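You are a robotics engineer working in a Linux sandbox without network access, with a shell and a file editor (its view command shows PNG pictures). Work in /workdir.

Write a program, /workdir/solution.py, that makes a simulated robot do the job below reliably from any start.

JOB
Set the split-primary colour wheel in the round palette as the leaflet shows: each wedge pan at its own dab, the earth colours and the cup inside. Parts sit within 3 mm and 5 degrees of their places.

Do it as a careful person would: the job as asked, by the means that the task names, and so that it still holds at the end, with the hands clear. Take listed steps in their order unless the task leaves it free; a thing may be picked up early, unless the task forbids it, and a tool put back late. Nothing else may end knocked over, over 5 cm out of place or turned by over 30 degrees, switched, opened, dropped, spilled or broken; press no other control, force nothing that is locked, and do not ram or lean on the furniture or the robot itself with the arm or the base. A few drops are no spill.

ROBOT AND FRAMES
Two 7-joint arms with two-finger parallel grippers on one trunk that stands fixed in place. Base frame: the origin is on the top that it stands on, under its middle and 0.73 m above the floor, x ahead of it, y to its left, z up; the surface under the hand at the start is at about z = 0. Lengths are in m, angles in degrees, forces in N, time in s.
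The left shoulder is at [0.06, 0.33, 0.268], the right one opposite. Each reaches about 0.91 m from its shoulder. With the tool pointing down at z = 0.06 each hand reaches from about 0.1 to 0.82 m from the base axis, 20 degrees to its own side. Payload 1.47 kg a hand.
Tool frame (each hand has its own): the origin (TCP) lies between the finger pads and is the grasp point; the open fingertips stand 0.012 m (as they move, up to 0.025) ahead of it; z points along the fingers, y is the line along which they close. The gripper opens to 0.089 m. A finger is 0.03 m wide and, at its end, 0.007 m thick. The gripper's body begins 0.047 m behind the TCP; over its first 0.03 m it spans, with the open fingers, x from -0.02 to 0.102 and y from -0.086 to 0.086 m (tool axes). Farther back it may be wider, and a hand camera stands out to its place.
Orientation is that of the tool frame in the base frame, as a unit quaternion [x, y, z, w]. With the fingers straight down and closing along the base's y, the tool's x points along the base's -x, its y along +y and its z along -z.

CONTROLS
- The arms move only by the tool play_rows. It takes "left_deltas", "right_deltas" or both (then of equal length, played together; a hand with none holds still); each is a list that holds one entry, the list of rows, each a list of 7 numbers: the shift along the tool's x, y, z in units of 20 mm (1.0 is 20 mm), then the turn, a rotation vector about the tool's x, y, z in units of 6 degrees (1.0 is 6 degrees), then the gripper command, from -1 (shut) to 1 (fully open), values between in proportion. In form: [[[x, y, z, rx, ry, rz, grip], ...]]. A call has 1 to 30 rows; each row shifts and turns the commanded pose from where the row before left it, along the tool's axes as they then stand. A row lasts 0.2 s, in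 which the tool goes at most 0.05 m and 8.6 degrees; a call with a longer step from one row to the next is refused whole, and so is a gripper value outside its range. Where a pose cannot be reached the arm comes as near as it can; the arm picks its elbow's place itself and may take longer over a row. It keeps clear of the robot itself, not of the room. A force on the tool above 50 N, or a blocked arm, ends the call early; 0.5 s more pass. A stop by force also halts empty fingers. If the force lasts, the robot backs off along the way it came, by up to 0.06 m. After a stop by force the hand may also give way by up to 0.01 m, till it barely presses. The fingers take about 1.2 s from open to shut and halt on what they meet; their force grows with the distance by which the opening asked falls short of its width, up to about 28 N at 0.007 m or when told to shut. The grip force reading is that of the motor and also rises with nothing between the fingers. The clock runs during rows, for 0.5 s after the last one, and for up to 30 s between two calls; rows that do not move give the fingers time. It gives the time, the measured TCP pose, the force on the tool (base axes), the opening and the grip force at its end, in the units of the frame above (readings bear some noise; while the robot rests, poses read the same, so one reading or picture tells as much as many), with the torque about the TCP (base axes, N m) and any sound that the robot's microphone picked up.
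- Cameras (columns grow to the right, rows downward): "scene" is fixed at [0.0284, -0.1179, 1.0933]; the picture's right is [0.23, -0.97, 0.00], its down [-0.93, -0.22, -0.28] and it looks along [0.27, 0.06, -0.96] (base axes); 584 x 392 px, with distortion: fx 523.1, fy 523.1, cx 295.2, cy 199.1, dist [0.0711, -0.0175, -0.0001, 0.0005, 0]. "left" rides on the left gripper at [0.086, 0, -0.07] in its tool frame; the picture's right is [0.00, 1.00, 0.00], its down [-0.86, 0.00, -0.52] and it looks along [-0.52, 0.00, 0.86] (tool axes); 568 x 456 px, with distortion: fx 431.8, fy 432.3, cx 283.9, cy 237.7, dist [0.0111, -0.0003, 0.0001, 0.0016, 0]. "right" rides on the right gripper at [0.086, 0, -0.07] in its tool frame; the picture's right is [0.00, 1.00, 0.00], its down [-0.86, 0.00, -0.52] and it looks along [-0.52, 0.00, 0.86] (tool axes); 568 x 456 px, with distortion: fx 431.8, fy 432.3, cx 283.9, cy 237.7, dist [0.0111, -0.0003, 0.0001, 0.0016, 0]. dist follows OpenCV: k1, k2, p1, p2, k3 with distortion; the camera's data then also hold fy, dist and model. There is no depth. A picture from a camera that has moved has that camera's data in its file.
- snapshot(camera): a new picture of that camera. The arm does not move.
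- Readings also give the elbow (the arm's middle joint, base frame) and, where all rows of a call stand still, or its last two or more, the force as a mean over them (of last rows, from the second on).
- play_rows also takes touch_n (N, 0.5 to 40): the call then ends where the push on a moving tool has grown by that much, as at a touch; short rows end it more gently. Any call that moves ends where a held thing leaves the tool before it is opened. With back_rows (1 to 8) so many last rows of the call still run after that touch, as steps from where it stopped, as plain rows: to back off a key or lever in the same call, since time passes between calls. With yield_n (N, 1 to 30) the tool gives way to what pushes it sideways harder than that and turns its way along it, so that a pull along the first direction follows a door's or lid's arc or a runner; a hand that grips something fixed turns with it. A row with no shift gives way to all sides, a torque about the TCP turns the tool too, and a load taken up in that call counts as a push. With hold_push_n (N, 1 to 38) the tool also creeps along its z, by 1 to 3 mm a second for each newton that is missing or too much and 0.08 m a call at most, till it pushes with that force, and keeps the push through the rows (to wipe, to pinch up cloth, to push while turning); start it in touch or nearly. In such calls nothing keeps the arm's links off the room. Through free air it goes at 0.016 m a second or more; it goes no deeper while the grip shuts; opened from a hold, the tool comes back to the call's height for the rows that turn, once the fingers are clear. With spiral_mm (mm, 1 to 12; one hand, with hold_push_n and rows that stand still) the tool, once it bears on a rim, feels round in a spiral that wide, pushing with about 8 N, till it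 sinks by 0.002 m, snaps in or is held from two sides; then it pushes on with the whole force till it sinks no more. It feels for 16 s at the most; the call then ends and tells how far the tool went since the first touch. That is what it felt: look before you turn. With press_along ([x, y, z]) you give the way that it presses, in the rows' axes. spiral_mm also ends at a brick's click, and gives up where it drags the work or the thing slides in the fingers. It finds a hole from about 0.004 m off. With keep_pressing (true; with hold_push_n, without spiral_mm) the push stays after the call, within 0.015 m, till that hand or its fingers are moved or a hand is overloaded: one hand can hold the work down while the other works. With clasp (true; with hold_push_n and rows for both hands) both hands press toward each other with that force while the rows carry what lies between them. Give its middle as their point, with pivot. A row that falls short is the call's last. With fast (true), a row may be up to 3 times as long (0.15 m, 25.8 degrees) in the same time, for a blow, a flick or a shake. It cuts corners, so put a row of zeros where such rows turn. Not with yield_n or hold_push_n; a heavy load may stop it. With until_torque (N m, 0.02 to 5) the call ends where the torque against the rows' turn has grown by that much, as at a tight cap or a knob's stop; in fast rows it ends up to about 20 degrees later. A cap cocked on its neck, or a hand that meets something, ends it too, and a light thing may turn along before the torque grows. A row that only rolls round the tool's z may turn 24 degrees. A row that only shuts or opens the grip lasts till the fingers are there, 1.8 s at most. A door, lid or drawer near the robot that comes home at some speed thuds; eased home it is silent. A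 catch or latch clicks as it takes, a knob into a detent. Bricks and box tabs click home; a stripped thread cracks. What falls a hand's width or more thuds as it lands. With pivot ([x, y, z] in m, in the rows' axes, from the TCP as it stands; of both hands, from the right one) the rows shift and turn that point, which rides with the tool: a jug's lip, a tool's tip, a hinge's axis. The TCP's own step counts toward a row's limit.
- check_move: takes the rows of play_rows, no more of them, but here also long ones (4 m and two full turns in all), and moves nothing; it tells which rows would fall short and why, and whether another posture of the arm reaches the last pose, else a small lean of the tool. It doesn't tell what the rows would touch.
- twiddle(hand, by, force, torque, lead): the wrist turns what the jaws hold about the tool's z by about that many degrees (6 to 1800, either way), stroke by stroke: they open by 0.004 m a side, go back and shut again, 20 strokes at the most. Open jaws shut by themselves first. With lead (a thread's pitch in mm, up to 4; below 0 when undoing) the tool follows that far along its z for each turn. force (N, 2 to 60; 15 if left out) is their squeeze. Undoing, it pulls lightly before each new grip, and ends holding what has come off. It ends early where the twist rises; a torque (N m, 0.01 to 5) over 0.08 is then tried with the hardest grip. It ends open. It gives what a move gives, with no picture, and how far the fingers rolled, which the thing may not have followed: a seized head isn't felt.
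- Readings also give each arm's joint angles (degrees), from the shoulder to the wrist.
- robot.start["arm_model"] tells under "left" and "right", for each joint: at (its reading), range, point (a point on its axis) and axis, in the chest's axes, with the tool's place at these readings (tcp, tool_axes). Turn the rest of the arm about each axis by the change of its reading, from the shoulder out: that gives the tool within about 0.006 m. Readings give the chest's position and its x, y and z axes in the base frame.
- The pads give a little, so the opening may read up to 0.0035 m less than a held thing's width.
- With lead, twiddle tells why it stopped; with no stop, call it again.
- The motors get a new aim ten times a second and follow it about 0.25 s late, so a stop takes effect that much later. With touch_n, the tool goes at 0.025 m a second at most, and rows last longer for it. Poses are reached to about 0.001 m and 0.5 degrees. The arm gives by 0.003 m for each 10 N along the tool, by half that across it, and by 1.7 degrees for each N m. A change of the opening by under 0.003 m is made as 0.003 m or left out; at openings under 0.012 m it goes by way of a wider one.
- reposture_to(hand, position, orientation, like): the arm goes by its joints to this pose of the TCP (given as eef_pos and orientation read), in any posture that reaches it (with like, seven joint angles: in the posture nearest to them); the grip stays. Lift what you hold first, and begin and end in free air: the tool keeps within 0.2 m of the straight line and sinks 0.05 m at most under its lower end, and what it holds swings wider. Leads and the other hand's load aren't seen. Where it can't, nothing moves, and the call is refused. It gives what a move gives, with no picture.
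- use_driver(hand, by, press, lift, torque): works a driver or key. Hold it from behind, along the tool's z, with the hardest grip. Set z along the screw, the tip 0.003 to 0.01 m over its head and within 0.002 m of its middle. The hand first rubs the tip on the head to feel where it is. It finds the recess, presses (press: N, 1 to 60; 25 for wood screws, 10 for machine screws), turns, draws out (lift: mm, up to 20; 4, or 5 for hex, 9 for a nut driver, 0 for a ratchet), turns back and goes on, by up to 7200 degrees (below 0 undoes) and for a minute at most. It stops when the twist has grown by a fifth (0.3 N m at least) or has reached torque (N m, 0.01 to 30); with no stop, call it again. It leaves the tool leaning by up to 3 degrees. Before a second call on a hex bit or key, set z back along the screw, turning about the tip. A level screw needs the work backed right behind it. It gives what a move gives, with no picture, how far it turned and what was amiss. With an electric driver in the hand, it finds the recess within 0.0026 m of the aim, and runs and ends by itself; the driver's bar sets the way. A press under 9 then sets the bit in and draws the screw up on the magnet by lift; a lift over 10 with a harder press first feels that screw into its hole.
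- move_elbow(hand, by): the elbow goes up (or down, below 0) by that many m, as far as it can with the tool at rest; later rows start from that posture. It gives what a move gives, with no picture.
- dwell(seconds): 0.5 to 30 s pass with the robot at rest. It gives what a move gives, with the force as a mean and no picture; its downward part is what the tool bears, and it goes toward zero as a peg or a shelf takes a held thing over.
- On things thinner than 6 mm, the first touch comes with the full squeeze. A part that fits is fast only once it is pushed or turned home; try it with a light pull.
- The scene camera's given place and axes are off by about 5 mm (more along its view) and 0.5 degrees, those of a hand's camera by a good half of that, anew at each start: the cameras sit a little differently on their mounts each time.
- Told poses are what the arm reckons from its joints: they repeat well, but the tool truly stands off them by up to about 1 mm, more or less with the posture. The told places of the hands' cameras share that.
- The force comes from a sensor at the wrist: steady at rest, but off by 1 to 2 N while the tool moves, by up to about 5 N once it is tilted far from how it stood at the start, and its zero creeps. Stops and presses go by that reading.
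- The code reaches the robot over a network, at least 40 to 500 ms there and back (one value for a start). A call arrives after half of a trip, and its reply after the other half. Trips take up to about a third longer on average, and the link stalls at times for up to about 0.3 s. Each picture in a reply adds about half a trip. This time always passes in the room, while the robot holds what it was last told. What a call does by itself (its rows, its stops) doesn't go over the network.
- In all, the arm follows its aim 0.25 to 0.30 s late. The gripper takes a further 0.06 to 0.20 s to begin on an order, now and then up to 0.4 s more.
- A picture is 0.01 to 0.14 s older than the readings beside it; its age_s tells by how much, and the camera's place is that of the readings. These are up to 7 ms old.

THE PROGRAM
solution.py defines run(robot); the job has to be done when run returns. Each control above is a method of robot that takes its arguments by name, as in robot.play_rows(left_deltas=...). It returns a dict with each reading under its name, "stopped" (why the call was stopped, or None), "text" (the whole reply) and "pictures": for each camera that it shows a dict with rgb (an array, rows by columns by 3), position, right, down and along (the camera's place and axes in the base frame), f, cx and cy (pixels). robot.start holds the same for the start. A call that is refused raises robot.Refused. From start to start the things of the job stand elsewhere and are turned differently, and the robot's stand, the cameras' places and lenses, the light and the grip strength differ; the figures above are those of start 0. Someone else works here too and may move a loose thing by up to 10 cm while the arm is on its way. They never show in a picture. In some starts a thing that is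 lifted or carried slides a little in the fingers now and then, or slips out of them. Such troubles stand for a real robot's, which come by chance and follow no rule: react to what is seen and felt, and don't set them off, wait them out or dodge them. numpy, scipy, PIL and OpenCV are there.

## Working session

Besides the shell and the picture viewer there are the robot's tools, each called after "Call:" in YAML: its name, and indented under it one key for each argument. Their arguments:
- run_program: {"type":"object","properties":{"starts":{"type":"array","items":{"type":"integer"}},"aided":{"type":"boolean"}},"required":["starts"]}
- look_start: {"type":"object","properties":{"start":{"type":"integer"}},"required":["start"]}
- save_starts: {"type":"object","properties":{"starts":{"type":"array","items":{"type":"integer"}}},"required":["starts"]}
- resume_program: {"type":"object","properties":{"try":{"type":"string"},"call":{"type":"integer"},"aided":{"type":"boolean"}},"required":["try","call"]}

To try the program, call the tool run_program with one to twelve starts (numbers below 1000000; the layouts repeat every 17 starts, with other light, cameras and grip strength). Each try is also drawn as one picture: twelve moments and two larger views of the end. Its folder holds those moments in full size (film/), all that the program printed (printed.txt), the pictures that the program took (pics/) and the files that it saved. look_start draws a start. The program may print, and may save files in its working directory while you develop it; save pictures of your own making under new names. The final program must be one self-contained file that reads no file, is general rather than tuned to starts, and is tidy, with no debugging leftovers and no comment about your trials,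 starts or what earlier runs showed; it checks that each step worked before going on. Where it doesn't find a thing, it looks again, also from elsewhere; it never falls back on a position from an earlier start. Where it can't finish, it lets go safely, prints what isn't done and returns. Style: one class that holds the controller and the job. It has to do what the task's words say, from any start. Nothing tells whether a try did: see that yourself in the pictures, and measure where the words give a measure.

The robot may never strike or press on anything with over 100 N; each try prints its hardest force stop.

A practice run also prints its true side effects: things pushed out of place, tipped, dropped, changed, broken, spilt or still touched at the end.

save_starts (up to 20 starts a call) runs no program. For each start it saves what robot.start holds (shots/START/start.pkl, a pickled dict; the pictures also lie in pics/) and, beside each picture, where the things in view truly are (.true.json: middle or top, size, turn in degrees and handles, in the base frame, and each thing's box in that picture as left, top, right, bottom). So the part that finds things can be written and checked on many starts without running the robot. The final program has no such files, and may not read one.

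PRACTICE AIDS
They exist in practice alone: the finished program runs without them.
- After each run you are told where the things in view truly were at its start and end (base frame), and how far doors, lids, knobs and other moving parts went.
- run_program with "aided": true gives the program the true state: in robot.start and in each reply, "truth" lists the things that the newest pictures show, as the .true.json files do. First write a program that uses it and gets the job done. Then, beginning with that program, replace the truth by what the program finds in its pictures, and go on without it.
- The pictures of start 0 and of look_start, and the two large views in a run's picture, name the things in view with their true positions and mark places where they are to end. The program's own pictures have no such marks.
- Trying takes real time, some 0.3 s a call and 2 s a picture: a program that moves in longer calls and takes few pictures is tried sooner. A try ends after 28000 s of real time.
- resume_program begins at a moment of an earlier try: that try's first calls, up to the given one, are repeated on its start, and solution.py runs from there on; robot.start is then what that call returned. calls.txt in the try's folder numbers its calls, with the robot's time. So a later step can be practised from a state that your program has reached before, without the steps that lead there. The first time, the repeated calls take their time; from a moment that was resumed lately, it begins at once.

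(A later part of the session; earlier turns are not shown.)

Call:
run_program:
  starts: [0]
  aided: true

```text
start 0: the program ran to its end; ended at 208 s after 155 calls; force stops 0; side effects: none; picture: runs/009_start0/film.png
truly, at the start (base frame, m): scarlet wedge pan middle [0.308, 0.327, 0.022], turned -118.0 degrees; mixed orange wedge pan middle [0.214, -0.239, 0.022], turned -82.0 degrees; gamboge wedge pan middle [0.452, 0.162, 0.022], turned -71.0 degrees; lemon yellow wedge pan middle [0.34, -0.333, 0.022], turned 178.0 degrees; mixed green wedge pan middle [0.245, 0.19, 0.022], turned -112.0 degrees; phthalo blue wedge pan middle [0.416, -0.49, 0.015], turned -179.0 degrees; ultramarine wedge pan middle [0.34, 0.227, 0.022], turned -52.0 degrees; mixed violet wedge pan middle [0.459, -0.236, 0.022], turned -63.0 degrees; permanent rose wedge pan middle [0.309, -0.467, 0.022], turned -171.0 degrees; yellow ochre round pan middle [0.34, 0.155, 0.022], turned -90.0 degrees; red sienna round pan middle [0.175, -0.333, 0.015], turned 95.0 degrees; raw umber round pan middle [0.437, 0.293, 0.022], turned 67.0 degrees; sap green round pan middle [0.34, -0.383, 0.022], turned -111.0 degrees; indigo round pan middle [0.181, 0.238, 0.01], turned -116.0 degrees; cool grey round pan middle [0.39, -0.208, 0.022], turned 148.0 degrees; steel dipper cup middle [0.435, -0.363, 0.032], turned -90.0 degrees
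truly, at the end (base frame, m): scarlet wedge pan middle [0.308, 0.327, 0.022], turned -118.0 degrees; mixed orange wedge pan middle [0.214, -0.239, 0.022], turned -82.0 degrees; gamboge wedge pan middle [0.452, 0.162, 0.022], turned -71.0 degrees; lemon yellow wedge pan middle [0.34, -0.333, 0.022], turned 178.0 degrees; mixed green wedge pan middle [0.245, 0.19, 0.022], turned -112.0 degrees; ultramarine wedge pan middle [0.34, 0.227, 0.022], turned -52.0 degrees; mixed violet wedge pan middle [0.459, -0.236, 0.022], turned -63.0 degrees; permanent rose wedge pan middle [0.309, -0.467, 0.022], turned -171.0 degrees; yellow ochre round pan middle [0.34, 0.155, 0.022], turned -90.0 degrees; red sienna round pan middle [0.175, -0.333, 0.015], turned 95.0 degrees; raw umber round pan middle [0.298, -0.069, 0.03], turned 53.0 degrees; sap green round pan middle [0.34, -0.383, 0.022], turned -111.0 degrees; indigo round pan middle [0.181, 0.238, 0.01], turned -116.0 degrees; cool grey round pan middle [0.39, -0.208, 0.022], turned 148.0 degrees; steel dipper cup middle [0.435, -0.363, 0.032], turned -90.0 degrees; round palette middle [0.34, -0.045, 0.02], turned -90.0 degrees
Stopped: the red sienna would not go into its place
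Not done: red sienna, yellow ochre, cool grey, indigo, sap green, steel cup, permanent rose, scarlet, lemon yellow, gamboge, phthalo blue, ultramarine, mixed violet, mixed green, mixed orange
 178 #25 REFUSED reposture_to it found no way there; nothing moved
 180 #25 REFUSED reposture_to it found no way there; nothing moved
 180 #25 REFUSED reposture_to it found no way there; nothing moved
 180 #25 NO TRAVEL left [74. 52.  0. 60. 18. 72. 72.]
 180 #25 NO PICK red sienna 0.0456
 182 #25 REFUSED reposture_to it found no way there; nothing moved
 182 #25 REFUSED reposture_to it found no way there; nothing moved
 182 #25 REFUSED reposture_to it found no way there; nothing moved
 182 #25 NO TRAVEL left [  54.   74.   34.   36.   12.   89. -108.]
 182 #25 NO PICK red sienna 0.0456
 183 #25 REFUSED reposture_to it found no way there; nothing moved
 183 #25 REFUSED reposture_to it found no way there; nothing moved
 183 #25 REFUSED reposture_to it found no way there; nothing moved
 183 #25 NO TRAVEL left [74. 52.  0. 60. 18. 72. 72.]
pics 26 cpu 55
```

```bash
cd /workdir && grep -v enlist runs/009_start0/trace.txt | head -42 | cut -c1-170; sed -n '108,116p' runs/009_start0/calls.txt | cut -c1-250
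```

```text
  52 #9 cal 6 [340.8 -45.   27. ] 0.04 [-0.2  0.  -0.  -2.7 -8.6  7.2]
  92 #17 cal 6 [340.1 -44.7  27. ] 0.02 [-2.6  0.6 -4.  -0.2 -0.1  4. ]
  92 #17 leaflet leaflet [518.6 -35.9   0.1] t0.1 q0.71 s37 cNone
  92 #17   rec [ 341. -379.] wedge [ 340.4 -332.7   21.5] t0.7 q0.74 s230 c[187. 176.   5.]
  92 #17   rec [185. 251.] pan [181.4 237.7   9.4] t0.6 q0.72 s105 c[37. 45. 83.]
  92 #17   rec [ 175. -327.] pan [ 175.6 -332.8   14. ] t92.3 q0.59 s31 cNone
  92 #17   rec [ 451. -501.] wedge [ 416.9 -489.9   14.9] t30.0 q0.74 s196 c[ 14. 109. 154.]
  92 #17   rec [341. 157.] pan [340.7 155.5  21.7] t0.8 q0.81 s125 c[193. 142.  54.]
  92 #17   rec [443. 295.] pan [437.7 293.3  22. ] t1.0 q0.82 s129 c[65. 44. 23.]
  92 #17   rec [ 277. -475.] wedge [ 309.6 -466.3   21.4] t1.1 q0.74 s229 c[192.  57. 104.]
  92 #17   rec [ 481. -265.] wedge [ 459.6 -235.3   21.3] t3.4 q0.71 s205 c[105.  35. 132.]
  92 #17   rec [103.  -1.] None
  92 #17   rec [ 181. -351.] pan [ 175.6 -332.8   14. ] t92.3 q0.59 s31 cNone
  92 #17   rec [ 445. -373.] cup [ 435.6 -362.7   31.6] t1.8 q0.54 s54 c[60. 59. 56.]
  92 #17   rec [329. 255.] wedge [340.8 227.2  21.7] t0.1 q0.81 s261 c[ 29.  33. 166.]
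  92 #17   rec [ 209. -275.] wedge [ 214.2 -238.9   21.4] t1.0 q0.71 s210 c[212.  89.  16.]
  92 #17   rec [457. 193.] wedge [452.9 162.3  22. ] t1.6 q0.77 s210 c[229. 150.   3.]
  92 #17   rec [333. 347.] wedge [308.7 327.   21.5] t1.0 q0.85 s256 c[165.  24.  15.]
  92 #17   rec [ 389. -209.] pan [ 390.3 -207.4   22.3] t2.6 q0.77 s98 c[117. 122. 123.]
  92 #17   rec [ 361. -365.] pan [ 340.5 -382.7   21.9] t1.1 q0.80 s121 c[70. 93. 23.]
  92 #17   rec [ 359. -469.] None
  92 #17   rec [ 473. -475.] None
  92 #17   rec [267. 213.] wedge [245.5 189.9  21.8] t0.5 q0.75 s219 c[ 25. 114.  36.]
  92 #17   rec [473. 383.] None
  92 #17   rec [ 207. -193.] None
  92 #17   rec [ 209. -475.] None
  92 #17   rec [337. 185.] None
  92 #17   rec [469. 117.] None
  92 #17   rec [209. 381.] None
  92 #17   rec [195. 273.] None
  92 #17   rec [ 231. -197.] None
  92 #17   rec [ 185. -305.] pan [ 175.6 -332.8   14. ] t92.3 q0.59 s31 cNone
  92 #17   rec [ 449. -337.] None
  92 #17   rec [ 311. -355.] None
  92 #17   rec [ 365. -493.] None
  92 #17   rec [ 383. -519.] None
  92 #17   rec [361. 177.] None
  92 #17   rec [379. 213.] None
  92 #17   rec [ 463. -193.] None
  92 #17   rec [ 291. -495.] None
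  92 #17   rec [ 461. -391.] None
  92 #17   rec [ 465. -359.] None
108 196.9 s play_rows
109 198.9 s play_rows
110 200.7 s play_rows
111 202.7 s play_rows
112 204.5 s play_rows
113 207.7 s reposture_to
```

View /workdir/runs/009_start0/film.png

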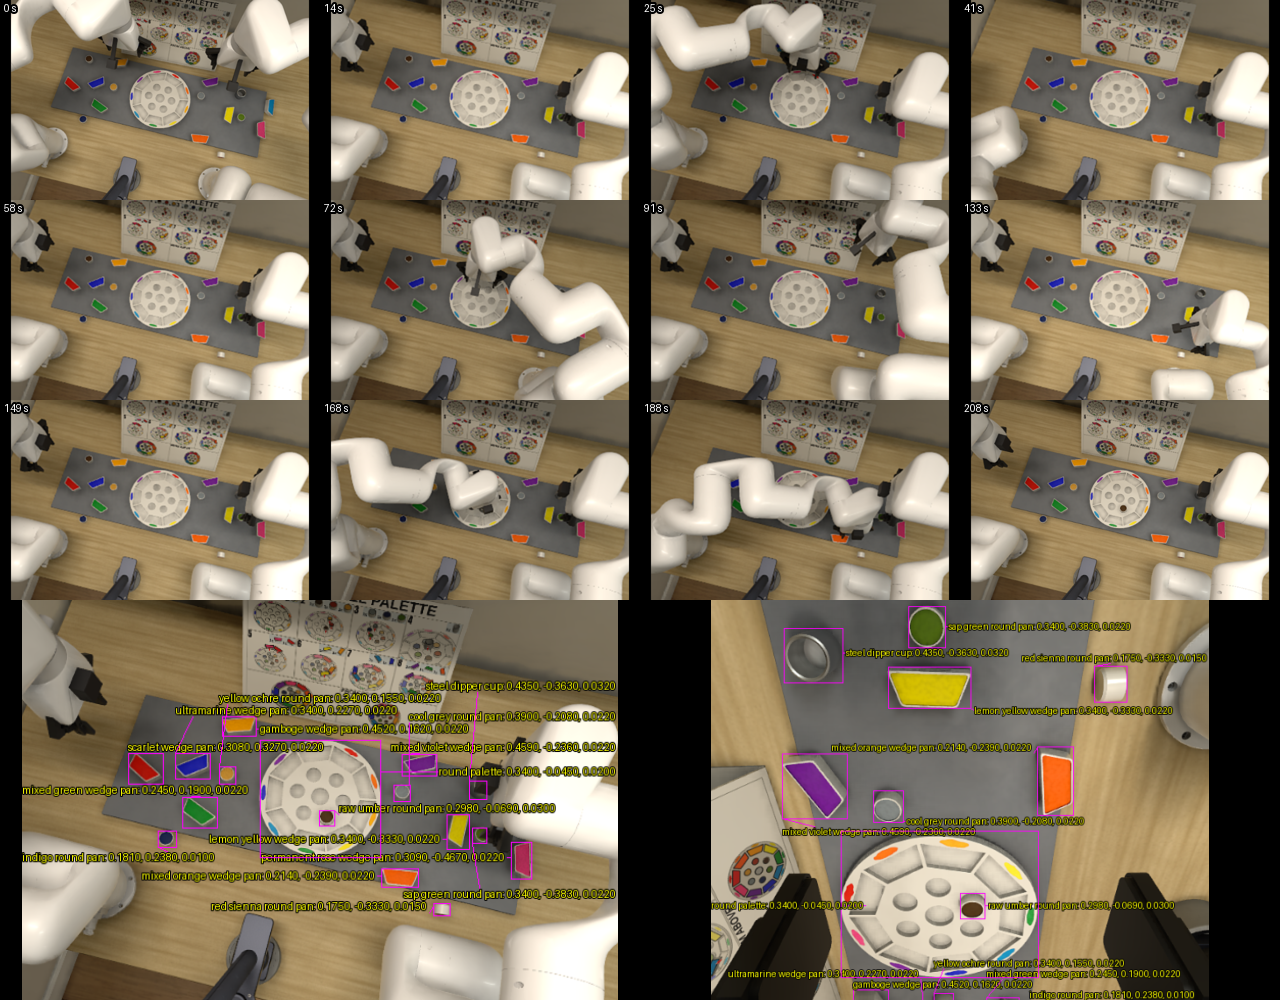

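```bash
cd /workdir && ls && wc -l src/*.py dev/*.py && cat mk.sh && cat src/a_head.py
```

```text
dev
mk.sh
mos.py
pics
runs
shots
solution.py
src
start0
t1.py
t2.py
t3.py
t4.py
tab.py
v
  191 src/a_head.py
  353 src/b_vision.py
  248 src/c_motion.py
  243 src/d_see.py
  361 src/e_job.py
   49 dev/base.py
   63 dev/collect.py
   39 dev/kin.py
   68 dev/meas.py
   38 dev/off.py
   22 dev/rect.py
   14 dev/show.py
   63 dev/trace.py
 1752 total
cat src/*.py > solution.py; [ "$1" = final ] || cat dev/trace.py >> solution.py; python -c "import solution"
"""Sets the split-primary colour wheel into the round palette, in the leaflet's order."""
from types import SimpleNamespace as Record

import cv2
import numpy as np
from scipy.optimize import least_squares, linear_sum_assignment
from scipy.sparse import csr_matrix
from scipy.sparse.csgraph import dijkstra
from scipy.spatial.transform import Rotation

HANDS = ("left", "right")
SIDE = {"left": 1, "right": -1}
X, Y, Z = np.eye(3)
DOWN = np.diag([-1.0, 1.0, -1.0])

# The leaflet's steps: name -> (shape, bearing of its place in the palette, paint in percent of the board's grey).
STEPS = {
    "raw umber": ("pan", 210, (66, 46, 24)),
    "red sienna": ("pan", 270, (141, 55, 25)),
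    "yellow ochre": ("pan", 330, (183, 135, 53)),
    "cool grey": ("pan", 30, (114, 119, 120)),
    "indigo": ("pan", 90, (35, 43, 79)),
    "sap green": ("pan", 150, (82, 106, 26)),
    "steel cup": ("cup", 0, (55, 55, 52)),
    "permanent rose": ("wedge", 20, (206, 64, 114)),
    "scarlet": ("wedge", 340, (179, 28, 17)),
    "lemon yellow": ("wedge", 220, (202, 187, 10)),
    "gamboge": ("wedge", 260, (220, 148, 8)),
    "phthalo blue": ("wedge", 140, (15, 109, 153)),
    "ultramarine": ("wedge", 100, (33, 37, 166)),
    "mixed violet": ("wedge", 60, (103, 33, 128)),
    "mixed green": ("wedge", 180, (26, 127, 40)),
    "mixed orange": ("wedge", 300, (207, 87, 18)),
}
RING = {"cup": 0.0, "pan": 0.049, "wedge": 0.0945}
BOARD_HALF, BOARD_TOP = np.array([0.14, 0.43]), 0.012
PALETTE_RADIUS, PALETTE_TOP, RECESS_FLOOR, DAB_RING = 0.126, 0.027, 0.020, 0.118

OPEN, SQUEEZE, RELEASE = 0.089, 0.008, 0.006
CAMERA = np.array([0.086, 0.0, -0.07])
SIGHT = np.array([-0.39, 0.0, 0.92])
CRUISE, HOVER = 0.058, 0.072
REST = np.radians([0, 0, 0, 90, 0, 90, 0])
# Balls that cover the left arm in the posture REST: link, offset from the shoulder, radius.
ARM_BALLS = np.array([
    (0, 0, 0, -.22, .055), (0, 0, 0, -.17, .055), (0, 0, 0, -.12, .055), (0, 0, 0, -.07, .055),
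    (1, 0, 0, 0, .06), (2, 0, -.075, 0, .06), (2, 0, -.04, .075, .06), (2, 0, 0, .14, .055),
    (3, .01, 0, .21, .055), (3, .0525, 0, .293, .055), (3, .0525, .07, .293, .055),
    (4, .12, .04, .34, .055), (4, .19, 0, .37, .05), (5, .26, .01, .37, .045),
    (5, .33, .06, .37, .04), (5, .395, .06, .37, .04), (6, .395, 0, .37, .05),
    (6, .471, 0, .37, .05), (6, .471, 0, .31, .045)])
# Balls that cover the scene camera's mast.
MAST_BALLS = np.array(
    [(0, 0, .04, .06), (.055, 0, .1, .04), (-.08, 0, .1, .04), (-.11, 0, .8, .09)]
    + [(-.2 * s, 0, .12 + .8 * s, .035) for s in np.linspace(0, 1, 16)])


def unit(v):
    return v / np.maximum(np.linalg.norm(v, axis=-1, keepdims=True), 1e-12)


def length(v):
    return np.linalg.norm(v, axis=-1)


def turn(vector):
    """Rotation matrices from rotation vectors."""
    return Rotation.from_rotvec(vector).as_matrix()


def about(axis, degrees):
    return turn(np.multiply.outer(np.radians(degrees), axis))


def between(first, second):
    """The rotation vector, in base axes, that turns the first frame into the second."""
    return Rotation.from_matrix(second @ np.swapaxes(first, -1, -2)).as_rotvec()


def levelling(up):
    """The least rotation that makes a direction point straight up."""
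    return turn(unit(np.cross(up, Z)) * np.arccos(np.clip(up[..., 2:], -1, 1)))


def placed(points, pos, rot):
    """Points of a body, at one pose or at a batch of poses."""
    return points @ np.swapaxes(rot, -1, -2) + np.asarray(pos)[..., None, :]


def circle(radius, count):
    return about(Z, np.arange(count) * 360 / count) @ X * radius


def trapezoid(inner, outer, inset):
    """A ninth of the palette's outer ring, with its middle at the origin and x pointing outward."""
    near, far = (np.array([inner, outer]) * np.sin(np.pi / 9) - inset) / np.cos(np.pi / 9)
    return np.array([(inner, -near, 0), (outer, -far, 0), (outer, far, 0), (inner, near, 0)]) - RING["wedge"] * X


def side_normals(outline):
    return unit(np.cross(np.roll(outline, -1, 0) - outline, Z))


def prism_planes(outline, top, bottom):
    """A convex solid as rows of (outward normal, offset)."""
    normals = side_normals(outline)
    return np.vstack([np.c_[normals, (normals * outline).sum(1)], (0, 0, 1, top), (0, 0, -1, -bottom)])


def placed_planes(planes, pos, rot):
    planes = np.asarray(planes, float)
    normals = planes[:, :3] @ rot.T
    return np.c_[normals, planes[:, 3] + normals @ pos]


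def distance_to(solids, points):
    """A lower bound on each point's distance from the nearest of some convex solids."""
    flat = points.reshape(-1, 3).T
    nearest = np.min([(solid[:, :3] @ flat - solid[:, 3:]).max(0) for solid in solids], 0)
    return nearest.reshape(points.shape[:-1])


def fingertip(width):
    """How far the fingertips stand ahead of the TCP at this opening."""
    return np.sqrt(0.0547 ** 2 - (0.035 - (OPEN - width) / 2) ** 2) - 0.03


def gripper_balls(width):
    """Balls (x, y, z, radius) that cover the gripper and its camera, in tool axes."""
    finger = [(x, .0035, z, .0037) for x in (-.0118, -.004, .004, .0118) for z in (-.0032, -.011, -.02, -.032)]
    finger += [(0, .0065, -.017, .0065), (0, .007, -.027, .007), (0, .011, -.042, .011),
               (0, .02, -.058, .016), (0, .035, -.076, .018)]
    half = np.array(finger) + (0, width / 2, fingertip(width), 0)
    half = np.vstack([half, (0, .03, -.075, .028), (0, .016, -.11, .04)])
    body = [(0, 0, -.075, .028), (0, 0, -.155, .045), (.093, 0, -.081, .021), (.065, 0, -.1, .015),
            (-.04, 0, -.098, .026)]
    return np.vstack([half, half * (1, -1, 1, 1), body])


def links(arm, joints):
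    """Rotation and shift of every link, for a batch of joint angles."""
    angles = np.atleast_2d(joints) - arm.zero
    rot, shift = [np.tile(np.eye(3), (len(angles), 1, 1))], [np.zeros((len(angles), 3))]
    for j in range(7):
        rot.append(rot[-1] @ turn(angles[:, j, None] * arm.axis[j]))
        shift.append(shift[-1] + (rot[-2] - rot[-1]) @ arm.point[j])
    return np.stack(rot, 1), np.stack(shift, 1)


def forward(arm, joints):
    """Tool pose, joint axes and ball centres, for a batch of joint angles."""
    rot, shift = links(arm, joints)
    return Record(
        pos=rot[:, 7] @ arm.pos + shift[:, 7], rot=rot[:, 7] @ arm.rot,
        axis=np.einsum("njab,jb->nja", rot[:, :7], arm.axis),
        point=np.einsum("njab,jb->nja", rot[:, :7], arm.point) + shift[:, :7],
        balls=np.einsum("njab,jb->nja", rot[:, arm.link], arm.balls) + shift[:, arm.link])


def inverse(arm, joints, pos, rot, steps, free=np.ones(7)):
    """Joint angles for a batch of tool poses by damped least squares, and which poses they reach."""
    for _ in range(steps):
        now = forward(arm, joints)
        error = np.c_[pos - now.pos, between(now.rot, rot)]
        rates = np.concatenate([np.cross(now.axis, now.pos[:, None] - now.point), now.axis], 2) * free[:, None]
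        step = (rates @ np.linalg.solve(rates.swapaxes(1, 2) @ rates + 1e-4 * np.eye(6), error[..., None]))[..., 0]
        joints = joints + step / np.maximum(1, abs(step).max(1, keepdims=True) / 0.5)
        joints[:, 6] = (joints[:, 6] + np.pi) % (2 * np.pi) - np.pi
        joints[:, :6] = np.clip(joints[:, :6], *arm.limits[:, :6])
    return joints, (length(error) < 0.001) & (abs(joints[:, 6]) < arm.limits[1, 6] - 0.1)


def build_arm(start, hand):
    """The arm's model in the base frame, referred to the posture REST."""
    told = start["arm_model"][hand]
    chest, axes = np.array(start["chest position"]), np.array(start["chest axes"])
    arm = Record(zero=np.radians(told["at"]), point=told["point"] @ axes + chest, axis=unit(told["axis"] @ axes),
                 pos=told["tcp"] @ axes + chest, rot=Rotation.from_matrix((told["tool_axes"] @ axes).T).as_matrix(),
                 limits=np.radians(np.add(told["range"], (3, -3))).T, link=ARM_BALLS[:, 0].astype(int))
    arm.balls = arm.point[0] + ARM_BALLS[:, 1:4] * (1, SIDE[hand], 1)
    rest = forward(arm, REST)
    arm.zero, arm.point, arm.axis, arm.pos, arm.rot = REST, rest.point[0], rest.axis[0], rest.pos[0], rest.rot[0]
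    return arm


def ball_gaps(centres, radii, others, other_radii):
    """For each ball of a batch, the gap to the nearest of some other balls."""
    squares = ((centres ** 2).sum(-1)[..., None] + (others ** 2).sum(-1)[..., None, :]
               - 2 * centres @ np.swapaxes(others, -1, -2))
    return (np.sqrt(np.maximum(squares, 0)) - other_radii).min(-1) - radii
```

```bash
cd /workdir && cat src/b_vision.py
```

```text
def edge_row(first, last, left, right, kind, spacing=0.004):
    """Samples of an edge: point, direction, the normals of the faces on its left and right, length and kind."""
    count = max(1, round(length(last - first) / spacing))
    return [np.r_[first + (last - first) * share, unit(last - first), left, right, length(last - first) / count, kind]
            for share in 0.5 + 0.92 * (np.arange(count) - (count - 1) / 2) / count]


def border(outline, dark_inside, spacing=0.004):
    """Samples of a level outline that has a bright and a dark side."""
    outline = outline[::-1] if dark_inside else outline
    return [row for first, last in zip(outline, np.roll(outline, -1, 0))
            for row in edge_row(first, last, Z, Z, BORDER, spacing)]


def build_shape(kind, section, height, rim, chamfer):
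    """A pan or the cup, from its outline at a given inset, with the attitudes in which to look for it."""
    rise = Z * height / 2
    top, knee, foot = section(0) + rise, section(0) - rise + 0.0025 * Z, section(chamfer) - rise
    normals, is_round = side_normals(top), len(top) > 4
    rows = border(section(rim) + rise, True)
    for k, normal in enumerate(normals):
        after, bevel = (k + 1) % len(top), unit(0.0025 * normal - chamfer * Z)
        rows += edge_row(top[k], top[after], Z, normal, CREASE)
        rows += edge_row(knee[k], knee[after], normal, bevel, SMOOTH)
        rows += edge_row(foot[k], foot[after], bevel, -Z, CREASE)
        rows += edge_row(knee[k], top[k], normals[k - 1], normal, SMOOTH if is_round else CREASE, height / 5)
    tilts = [(0, 0), (0, 180), (90, 90), (270, 90), (-20, 90), (200, 90)] + [(a, 25) for a in range(0, 360, 45)]
    if is_round:
        attitudes = [(0, 0, 0), (0, 0, 180)] + [(yaw, 0, tilt) for tilt, step in ((17, 45), (35, 30), (60, 20), (90, 12))
                                                for yaw in range(0, 360, step)]
    else:
        attitudes = [(yaw, *tilt) for tilt in tilts for yaw in range(0, 360, 10)]
    yaw, hinge, tilt = np.array(attitudes).T
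    return Record(kind=kind, is_round=is_round, height=height, edges=np.array(rows),
                  corners=np.vstack([top, top - 2 * rise]), planes=prism_planes(top, height / 2, -height / 2),
                  paint=np.array(border(section(0.008) + rise, True))[:, :3], tilts=tilt,
                  attitudes=about(Z, yaw + hinge) @ about(X, tilt) @ about(Z, -hinge))


def build_palette():
    rows = border(circle(PALETTE_RADIUS, 90), False, 0.01) + border(circle(0.019, 24), True)
    for kind, bearing, _ in STEPS.values():
        if kind != "cup":
            outline = circle(0.01595, 24) if kind == "pan" else trapezoid(0.0782, 0.1108, 0.0022)
            rows += border((outline + RING[kind] * X) @ about(Z, bearing).T, True, 0.005)
    return Record(kind="palette", edges=np.array(rows))


def build_leaflet():
    """The leaflet on its stand, about the middle of its lower edge."""
    sheet = np.array([(.135, .21, .265), (0, .21, 0), (0, -.21, 0), (.135, -.21, .265)])
    face = unit(np.cross(sheet[1] - sheet[0], sheet[2] - sheet[1]))
    rows = [row for first, last in zip(sheet, sheet[1:]) for row in edge_row(first, last, face, face, CREASE, 0.01)]
    return Record(kind="leaflet", edges=np.array(rows), corners=np.vstack([sheet, (.195, .21, 0), (.195, -.21, 0)]),
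                  planes=np.array([(*face, .006), (0, 0, 1, .27), (0, 1, 0, .216), (0, -1, 0, .216)]))


BORDER, CREASE, SMOOTH = range(3)
DOUBTFUL, LIKELY, SURE = 0.3, 0.34, 0.48
SHAPES = {
    "wedge": build_shape("wedge", lambda inset: trapezoid(.079 + inset, .11 - inset, .003 + inset), .02, .0017, .0015),
    "pan": build_shape("pan", lambda inset: circle(.0151 - inset, 24), .02, .0017, .0015),
    "cup": build_shape("cup", lambda inset: circle(.0181 - inset, 24), .04, .003, .001),
}
PALETTE, LEAFLET = build_palette(), build_leaflet()


def project(view, points):
    pixels = (points - view.pos) @ view.rot @ view.lens.T
    return pixels[..., :2] / np.maximum(pixels[..., 2:], 1e-3)


def sample(image, pixels):
    """The image's values at an array of pixels with two leading axes."""
    return cv2.remap(image, pixels.astype(np.float32), None, cv2.INTER_LINEAR)


def from_above(view, image, corner, step, size):
    """The image laid on a level plane, from a corner on; rows go along x and columns along y."""
    plane = view.lens @ view.rot.T @ np.c_[step * Y, step * X, corner - view.pos]
    return cv2.warpPerspective(image, plane, size[::-1], flags=cv2.INTER_LINEAR | cv2.WARP_INVERSE_MAP)


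def hide(view, solids):
    """The view without what these convex solids, given by their corners, cover."""
    clear = view.clear.copy()
    for corners in solids:
        corners = corners[(corners - view.pos) @ view.rot[:, 2] > 0.02]
        if len(corners):
            cv2.fillConvexPoly(clear, cv2.convexHull(project(view, corners).round().astype(np.int32)), 0)
    return Record(**{**vars(view), "clear": clear})


def hull(part, spare):
    return placed(part.shape.corners + spare * unit(part.shape.corners), part.pos, part.rot)


def visible_edges(shape, pos, rot, eye):
    """The edge samples that an eye sees, for a batch of poses. The face that looks up more is the brighter one."""
    edges = shape.edges
    faces, kind = edges[:, 6:12].reshape(-1, 2, 3), edges[:, 13]
    rays = unit((eye - pos)[:, None] @ rot - edges[:, :3])
    seen = np.einsum("kna,nfa->knf", rays, faces) > np.where(kind == BORDER, 0.25, 0)[:, None]
    owner, index = np.nonzero(seen.any(2) & ~(seen.all(2) & (kind == SMOOTH)))
    light = np.where(seen[owner, index], np.einsum("ma,mfa->mf", rot[owner, 2], faces[index]), -2)
    signed = (light.max(1) - np.maximum(light.min(1), 0) > 0.45) & (shape.kind != "cup") | (kind[index] == BORDER)
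    along = edges[index, 3:6] * (1 - 2 * light.argmax(1))[:, None]
    return Record(index=index, owner=owner, signed=signed, kind=kind[index], along=np.einsum("mab,mb->ma", rot[owner], along),
                  points=np.einsum("mab,mb->ma", rot[owner], edges[index, :3]) + pos[owner],
                  weight=edges[index, 12] * length(np.cross(along, rays[owner, index])) * np.where(signed, 1, 0.5))


def match(view, shape, pos, rot, reach):
    """Looks across each visible edge sample for the edge in the picture: how far off it is (m) and how distinct."""
    found = visible_edges(shape, pos, rot, view.pos)
    pixels = project(view, found.points)
    along = unit(project(view, found.points + 1e-4 * found.along) - pixels)
    across = along[:, ::-1] * (-1, 1)
    rays = (found.points - view.pos) @ view.rot
    found.pixel = np.maximum(rays[:, 2], 0.02) / view.lens[0, 0]
    span = 1 + reach / found.pixel.mean()
    steps = np.arange(-int(span) - 3, int(span) + 4)
    line = pixels[:, None] + steps[:, None] * across[:, None]
    du, dv = sample(view.du, line), sample(view.dv, line)
    fall, stray = (-(du * way[:, :1, None] + dv * way[:, 1:, None]) for way in np.float32([across, along]))
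    fall = length(np.where(found.signed[:, None, None], fall.clip(0), fall))
    contrast = (fall[:, 3:-3] - (fall[:, :-6] + fall[:, 6:]) / 2).clip(0) / (sample(view.grain, line)[:, 3:-3] + 1e-6)
    merit = (contrast / (contrast + 1) * (1 - length(stray) / (fall + 1e-6))[:, 3:-3].clip(0)
             * (fall[:, 3:-3] >= fall[:, 2:-4]) * (fall[:, 3:-3] > fall[:, 4:-2]))
    best, rows = (merit * np.exp(-0.4 * (steps[3:-3] / span) ** 2)).argmax(1), np.arange(len(pixels))
    before, peak, after = (fall[rows, best + k] for k in (2, 3, 4))
    fraction = (0.5 * (after - before) / np.maximum(2 * peak - before - after, 1e-6)).clip(-1, 1)
    found.offset = (steps[best + 3] + fraction) * found.pixel
    found.merit = merit[rows, best]
    found.weight = found.weight * sample(view.clear, line)[:, 2:-2].min(1)
    found.normal = np.c_[across, -(across * rays[:, :2]).sum(1) / np.maximum(rays[:, 2], 0.02)] @ view.rot.T
    return found


def fit(views, shape, pos, rot, reaches=(.004, .003, .002, .0015, .001), spread=(.01, .01, .01, .3, .3, .3),
        axes=np.eye(3)):
    """Moves a batch of poses till the shape's edges lie on the pictures' edges; spread tells how sure they are."""
    home, count = (pos, rot), len(pos)
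    stiffness = np.kron(np.eye(2), axes) / np.square(spread) @ np.kron(np.eye(2), axes.T)
    for reach in reaches:
        found = [vars(match(view, shape, pos, rot, reach)) for view in views]
        found = Record(**{key: np.concatenate([one[key] for one in found]) for key in found[0]})
        member = 1.0 * (found.owner == np.arange(count)[:, None])
        rates = np.c_[found.normal, np.cross(found.points - pos[found.owner], found.normal)]
        products = (rates[:, :, None] * rates[:, None]).reshape(-1, 36)
        pull = np.c_[home[0] - pos, between(rot, home[1])] @ stiffness
        trust = found.merit ** 2 * found.weight * np.where(found.signed, 1, 0.4) / 0.004 / found.pixel ** 2
        miss, scale = found.offset, 0.5 * found.pixel + 0.25 * reach
        for slack in (3, 1.5, 1, 1):
            weight = member * trust / (1 + (miss / scale / slack) ** 2) ** 2
            information = (weight @ products).reshape(-1, 6, 6) + stiffness
            step = np.linalg.solve(information, (weight @ (rates * found.offset[:, None]) + pull)[..., None])[..., 0]
            miss = found.offset - (rates * step[found.owner]).sum(1)
        pos, rot = pos + step[:, :3], turn(step[:, 3:]) @ rot
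    support = found.merit / (1 + (miss / scale / 2) ** 4)
    weight = found.weight[:, None] * np.c_[np.ones(len(miss)), (unit(found.normal * (1, 1, 0)) @ circle(1, 16).T) ** 6]
    seen = member @ weight
    share = member @ (support[:, None] * weight) / (seen + 0.003)
    quality = (share[:, 0] + share.min(1)) / 2
    return [Record(shape=shape, pos=pos[k], rot=rot[k], quality=quality[k], seen=seen[k, 0],
                   score=(quality[k] - 0.25) * seen[k, 0] / len(views)) for k in range(count)]


def refit(views, thing, *options):
    return fit(views, thing.shape, thing.pos[None], thing.rot[None], *options)[0]


def slopes_from_above(view, corner, step, size):
    """On a level plane: the bearing in which the picture darkens, how distinctly, and where it is clear."""
    image = cv2.GaussianBlur(from_above(view, view.rgb, corner, step, size), (0, 0), 0.6)
    dx, dy = (-cv2.Sobel(image, -1, k, 1 - k, scale=1 / 8) for k in (0, 1))
    channel = (dx ** 2 + dy ** 2).argmax(2)[..., None]
    dx, dy = (np.take_along_axis(slope, channel, 2)[..., 0] for slope in (dx, dy))
    power = dx ** 2 + dy ** 2
    clear = cv2.erode(from_above(view, view.clear, corner, step, size), np.ones((5, 5)))
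    grain = from_above(view, view.grain, corner, step, size)
    return np.arctan2(dy, dx), clear * power / (power + 2 * grain ** 2 + 1e-6), clear


def search(views, spot, floors, shapes, radius=0.02):
    """Fits of the given shapes to whatever lies near a spot, resting at one of the given heights; best first."""
    half, slide = int(1000 * radius) + 80, 2 * int(500 * radius)
    corner = np.r_[spot[:2] - half / 1000, np.mean(floors) + 0.02]
    windows = []
    for view in views:
        bearing, strength, clear = slopes_from_above(view, corner, 0.001, (2 * half + 1,) * 2)
        maps = np.array([cv2.GaussianBlur(cv2.dilate(strength * np.cos(bearing - k * np.pi / 8).clip(0) ** 8,
                                                     np.ones((3, 3))), (0, 0), 1.2) for k in range(16)])
        maps = (np.concatenate([np.maximum(maps, np.roll(maps, 8, 0)) - 0.1, maps]) - 0.25) * clear
        windows.append(np.lib.stride_tricks.sliding_window_view(maps, (2 * slide + 1,) * 2, (1, 2))[..., ::2, ::2])
    fits = []
    for shape in shapes:
        rot, tilts = np.tile(shape.attitudes, (len(floors), 1, 1)), np.tile(shape.tilts, len(floors))
        heights = np.repeat(floors, len(shape.tilts)) - (rot[:, 2] @ shape.corners.T).min(1)
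        pos = spot * (1, 1, 0) + heights[:, None] * Z
        votes = 0
        for view, window in zip(views, windows):
            seen = visible_edges(shape, pos, rot, view.pos)
            rays = seen.points - view.pos
            cell = ((view.pos + rays * (corner[2] - view.pos[2]) / rays[:, 2:] - corner)[:, :2] * 1000 - slide).round()
            dark = np.cross(rays, seen.along)
            channel = (np.arctan2(dark[:, 1], dark[:, 0]) * 8 / np.pi).round() % 16 + 16 * seen.signed
            keys = np.ravel_multi_index(np.c_[channel, cell].astype(int).T, window.shape[:3], "clip")
            keys, column = np.unique(keys, return_inverse=True)
            votes = votes + (csr_matrix((seen.weight.astype(np.float32), (seen.owner, column)), (len(pos), len(keys)))
                             @ window[np.unravel_index(keys, window.shape[:3])].reshape(len(keys), -1))
        pos[:, :2] += (2 * np.c_[np.divmod(votes.argmax(1), slide + 1)] - slide) / 1000
        order = np.argsort(-votes.max(1))
        picks = np.unique(np.concatenate([order[:3]] + [order[tilts[order] == tilt][:3] for tilt in (0, 90, 180)]))
        fits += fit(views, shape, pos[picks], rot[picks])
    for found in fits:
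        found.score += paint_evidence(views, found)
    return sorted(fits, key=lambda found: -found.score)


def face_colour(view, part, end=1):
    """The colour of a part's top (or bottom) against the board's grey, and how squarely the view shows that face."""
    pixels = project(view, placed(part.shape.paint * (1, 1, end), part.pos, part.rot))[None]
    clear = sample(view.clear, pixels)[0] > 0
    if clear.mean() < 0.5:
        return np.ones(3), 0
    colour = (np.median(sample(view.rgb, pixels)[0, clear], 0) + 2) / view.grey
    return colour, max(0, end * unit(view.pos - part.pos) @ part.rot[:, 2] - 0.15)


def paint_evidence(views, part):
    """Speaks for a pose that has paint on the pan's top, and against one that has it on its bottom."""
    if part.shape.kind == "cup":
        return 0
    total = 0
    for view in views:
        for end, least in ((1, -0.3 if part.shape.is_round else -1), (-1, 0)):
            colour, facing = face_colour(view, part, end)
            total += end * np.sqrt(facing) * np.clip((0.58 - colour.min() / colour.max()) / 0.12, least, 1)
    return total / len(views) * (0.02 if part.shape.is_round else 0.04)


def find_disc(view, near, radius):
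    """Where a view shows the palette's bright outline best within some distance of a point, and how well."""
    step, ring = 0.002, int(PALETTE_RADIUS / 0.002) + 3
    half = int(radius / step) + ring
    corner = np.r_[near[:2] - half * step, PALETTE_TOP]
    bearing, strength, _ = slopes_from_above(view, corner, step, (2 * half + 1,) * 2)
    offsets = np.mgrid[-ring:ring + 1, -ring:ring + 1]
    band = np.exp(-0.5 * (np.hypot(*offsets) - PALETTE_RADIUS / step) ** 2)
    kernels = band / band.sum() * offsets * step / PALETTE_RADIUS
    votes = sum(cv2.filter2D(strength * part(bearing), -1, kernel)
                for part, kernel in zip((np.cos, np.sin), kernels))[ring:-ring, ring:-ring]
    return votes.max(), corner + step * np.r_[np.add(np.unravel_index(votes.argmax(), votes.shape), ring), 0]


def tint(colour):
    """A colour without its brightness."""
    colour = np.asarray(colour, float) + 8
    return colour / colour.sum(-1, keepdims=True) - 1 / 3


def paint_of(views, part):
    """The paint's colour in percent of the board's grey, as if it faced up; None if no view shows it."""
    colours, facing = map(np.array, zip(*(face_colour(view, part) for view in views)))
    if facing.max() < 0.1:
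        return None
    return 100 * np.average(colours, 0, facing ** 2) / (0.55 + 0.45 * part.rot[2, 2])


def colour_miss(seen, wanted):
    """How unlike two colours are; hue counts most, since light and glare change the rest."""
    depth = tint(seen) @ unit(tint(wanted))
    return ((length(tint(seen)) ** 2 - depth ** 2) / 0.025 ** 2 + (depth - length(tint(wanted))) ** 2 / 0.07 ** 2
            + np.log(np.sum(seen) / np.sum(wanted)) ** 2 / 0.35 ** 2)


def dab_votes(view, centre):
    """For each whole degree that the palette may be turned by, how well its dabs fit the view."""
    pixels = project(view, centre + circle(DAB_RING, 360))[None]
    seen, clear = tint(sample(view.rgb, pixels)[0]), sample(view.clear, pixels)[0]
    wanted = np.zeros((360, 3))
    for kind, bearing, colour in STEPS.values():
        if kind == "wedge":
            wanted[bearing - 8:bearing + 9] = unit(tint(colour))
    seen = (seen - np.median(seen[clear > 0], 0)) * clear[:, None]
    seen /= length(seen)[:, None] + 0.08
    return np.array([(np.roll(wanted, degrees, 0) * seen).sum() for degrees in range(360)])


def corner_map(views, corner, step, size):
    """On a level plane, how strongly the views show edges of more than one direction: where things may lie."""
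    total, count = 0, 0.3
    for view in views:
        bearing, strength, clear = slopes_from_above(view, corner, step, size)
        every, *aligned = (cv2.GaussianBlur(strength ** 3 * part, (0, 0), 0.012 / step)
                           for part in (1, np.cos(2 * bearing), np.sin(2 * bearing)))
        total, count = total + (every - np.hypot(*aligned)) * clear, count + clear
    return total / count


def ways_to_hold(shape):
    """Tool frames in the part's axes, with the least and greatest width between the jaws and a cost."""
    if shape.is_round:
        across = 2 * shape.planes[0, 3]
        jaws = [(axis, across, across, 0) for axis in circle(1, 24)]
    else:
        jaws = [(X, .031, .031, 0), (-X, .031, .031, 0), (Y, .049, .072, 1.5), (-Y, .049, .072, 1.5)]
    jaws += [(axis, shape.height, shape.height, 3) for axis in (Z, -Z)]
    for axis, least, most, cost in jaws:
        ahead = X if abs(axis[2]) > 0.5 else -Z
        for frame in about(axis, np.arange(0, 360, 15)) @ np.c_[np.cross(axis, ahead), axis, ahead]:
            yield frame, least, most, cost


def purposes(shape, frame, plain, up_now):
    """What a hold may serve for: (into the palette?, the part's axis that will point up, tips' height, cost)."""
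    back, lean = -frame[:, 2], np.degrees(np.arccos(np.clip(-frame[2, 2], -1, 1)))
    if plain and lean < 1:
        yield from ((True, Z, shape.height / 2 + rise, 300 * rise) for rise in (.0005, .0025, .0045))
    if abs(frame[2, 1]) < 0.5:
        for rest in (0, 15, 30):
            if rest <= lean < rest + 65:
                yield False, about(unit(np.cross(Z, back)), rest) @ Z, .004, 10 + rest / 12
        if (shape.is_round or not plain) and 25 < lean < 155:
            yield False, unit(back * (1, 1, 0)), .004, 20
    yield False, up_now, .004, 22


def holds(part):
    """Every hold on a part that covers enough of it and keeps the gripper off the ground, now and at putting down."""
    shape, up_now, found = part.shape, part.rot[2], []
    for frame, least, most, cost in ways_to_hold(shape):
        steep = -frame[:, 2] @ up_now
        if steep < 0.42:
            continue
        width = (least + most) / 2
        balls = gripper_balls(width)
        for final, up, height, extra in purposes(shape, frame, cost == 0, up_now):
            tips = 0.008 * frame[:, 2]
            for axis in [up] if final else [up_now, up]:
                tips = tips + axis * max(0, (shape.corners @ axis).min() + height
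                                         + 0.015 * abs(frame[:, 0] @ axis) - tips @ axis)
            pos = tips - fingertip(width) * frame[:, 2]
            spine = (np.outer(np.linspace(-0.4, 0.5, 10), shape.height * Z) - tips) @ frame
            cover = np.mean((abs(spine[:, 0]) < 0.014) & (spine[:, 2] < -0.001))
            lowest = (placed(balls[:, :3], pos, frame) @ up - balls[:, 3]).min() - (shape.corners @ up).min()
            if cover > 0.25 and lowest > 0.003:
                found.append(Record(pos=pos, rot=frame, least=least, most=most, final=final, up=up,
                                    cost=cost + extra + (1 - steep) + (1 - cover) + 2 * abs(frame[:, 1] @ up_now)))
    return found
```

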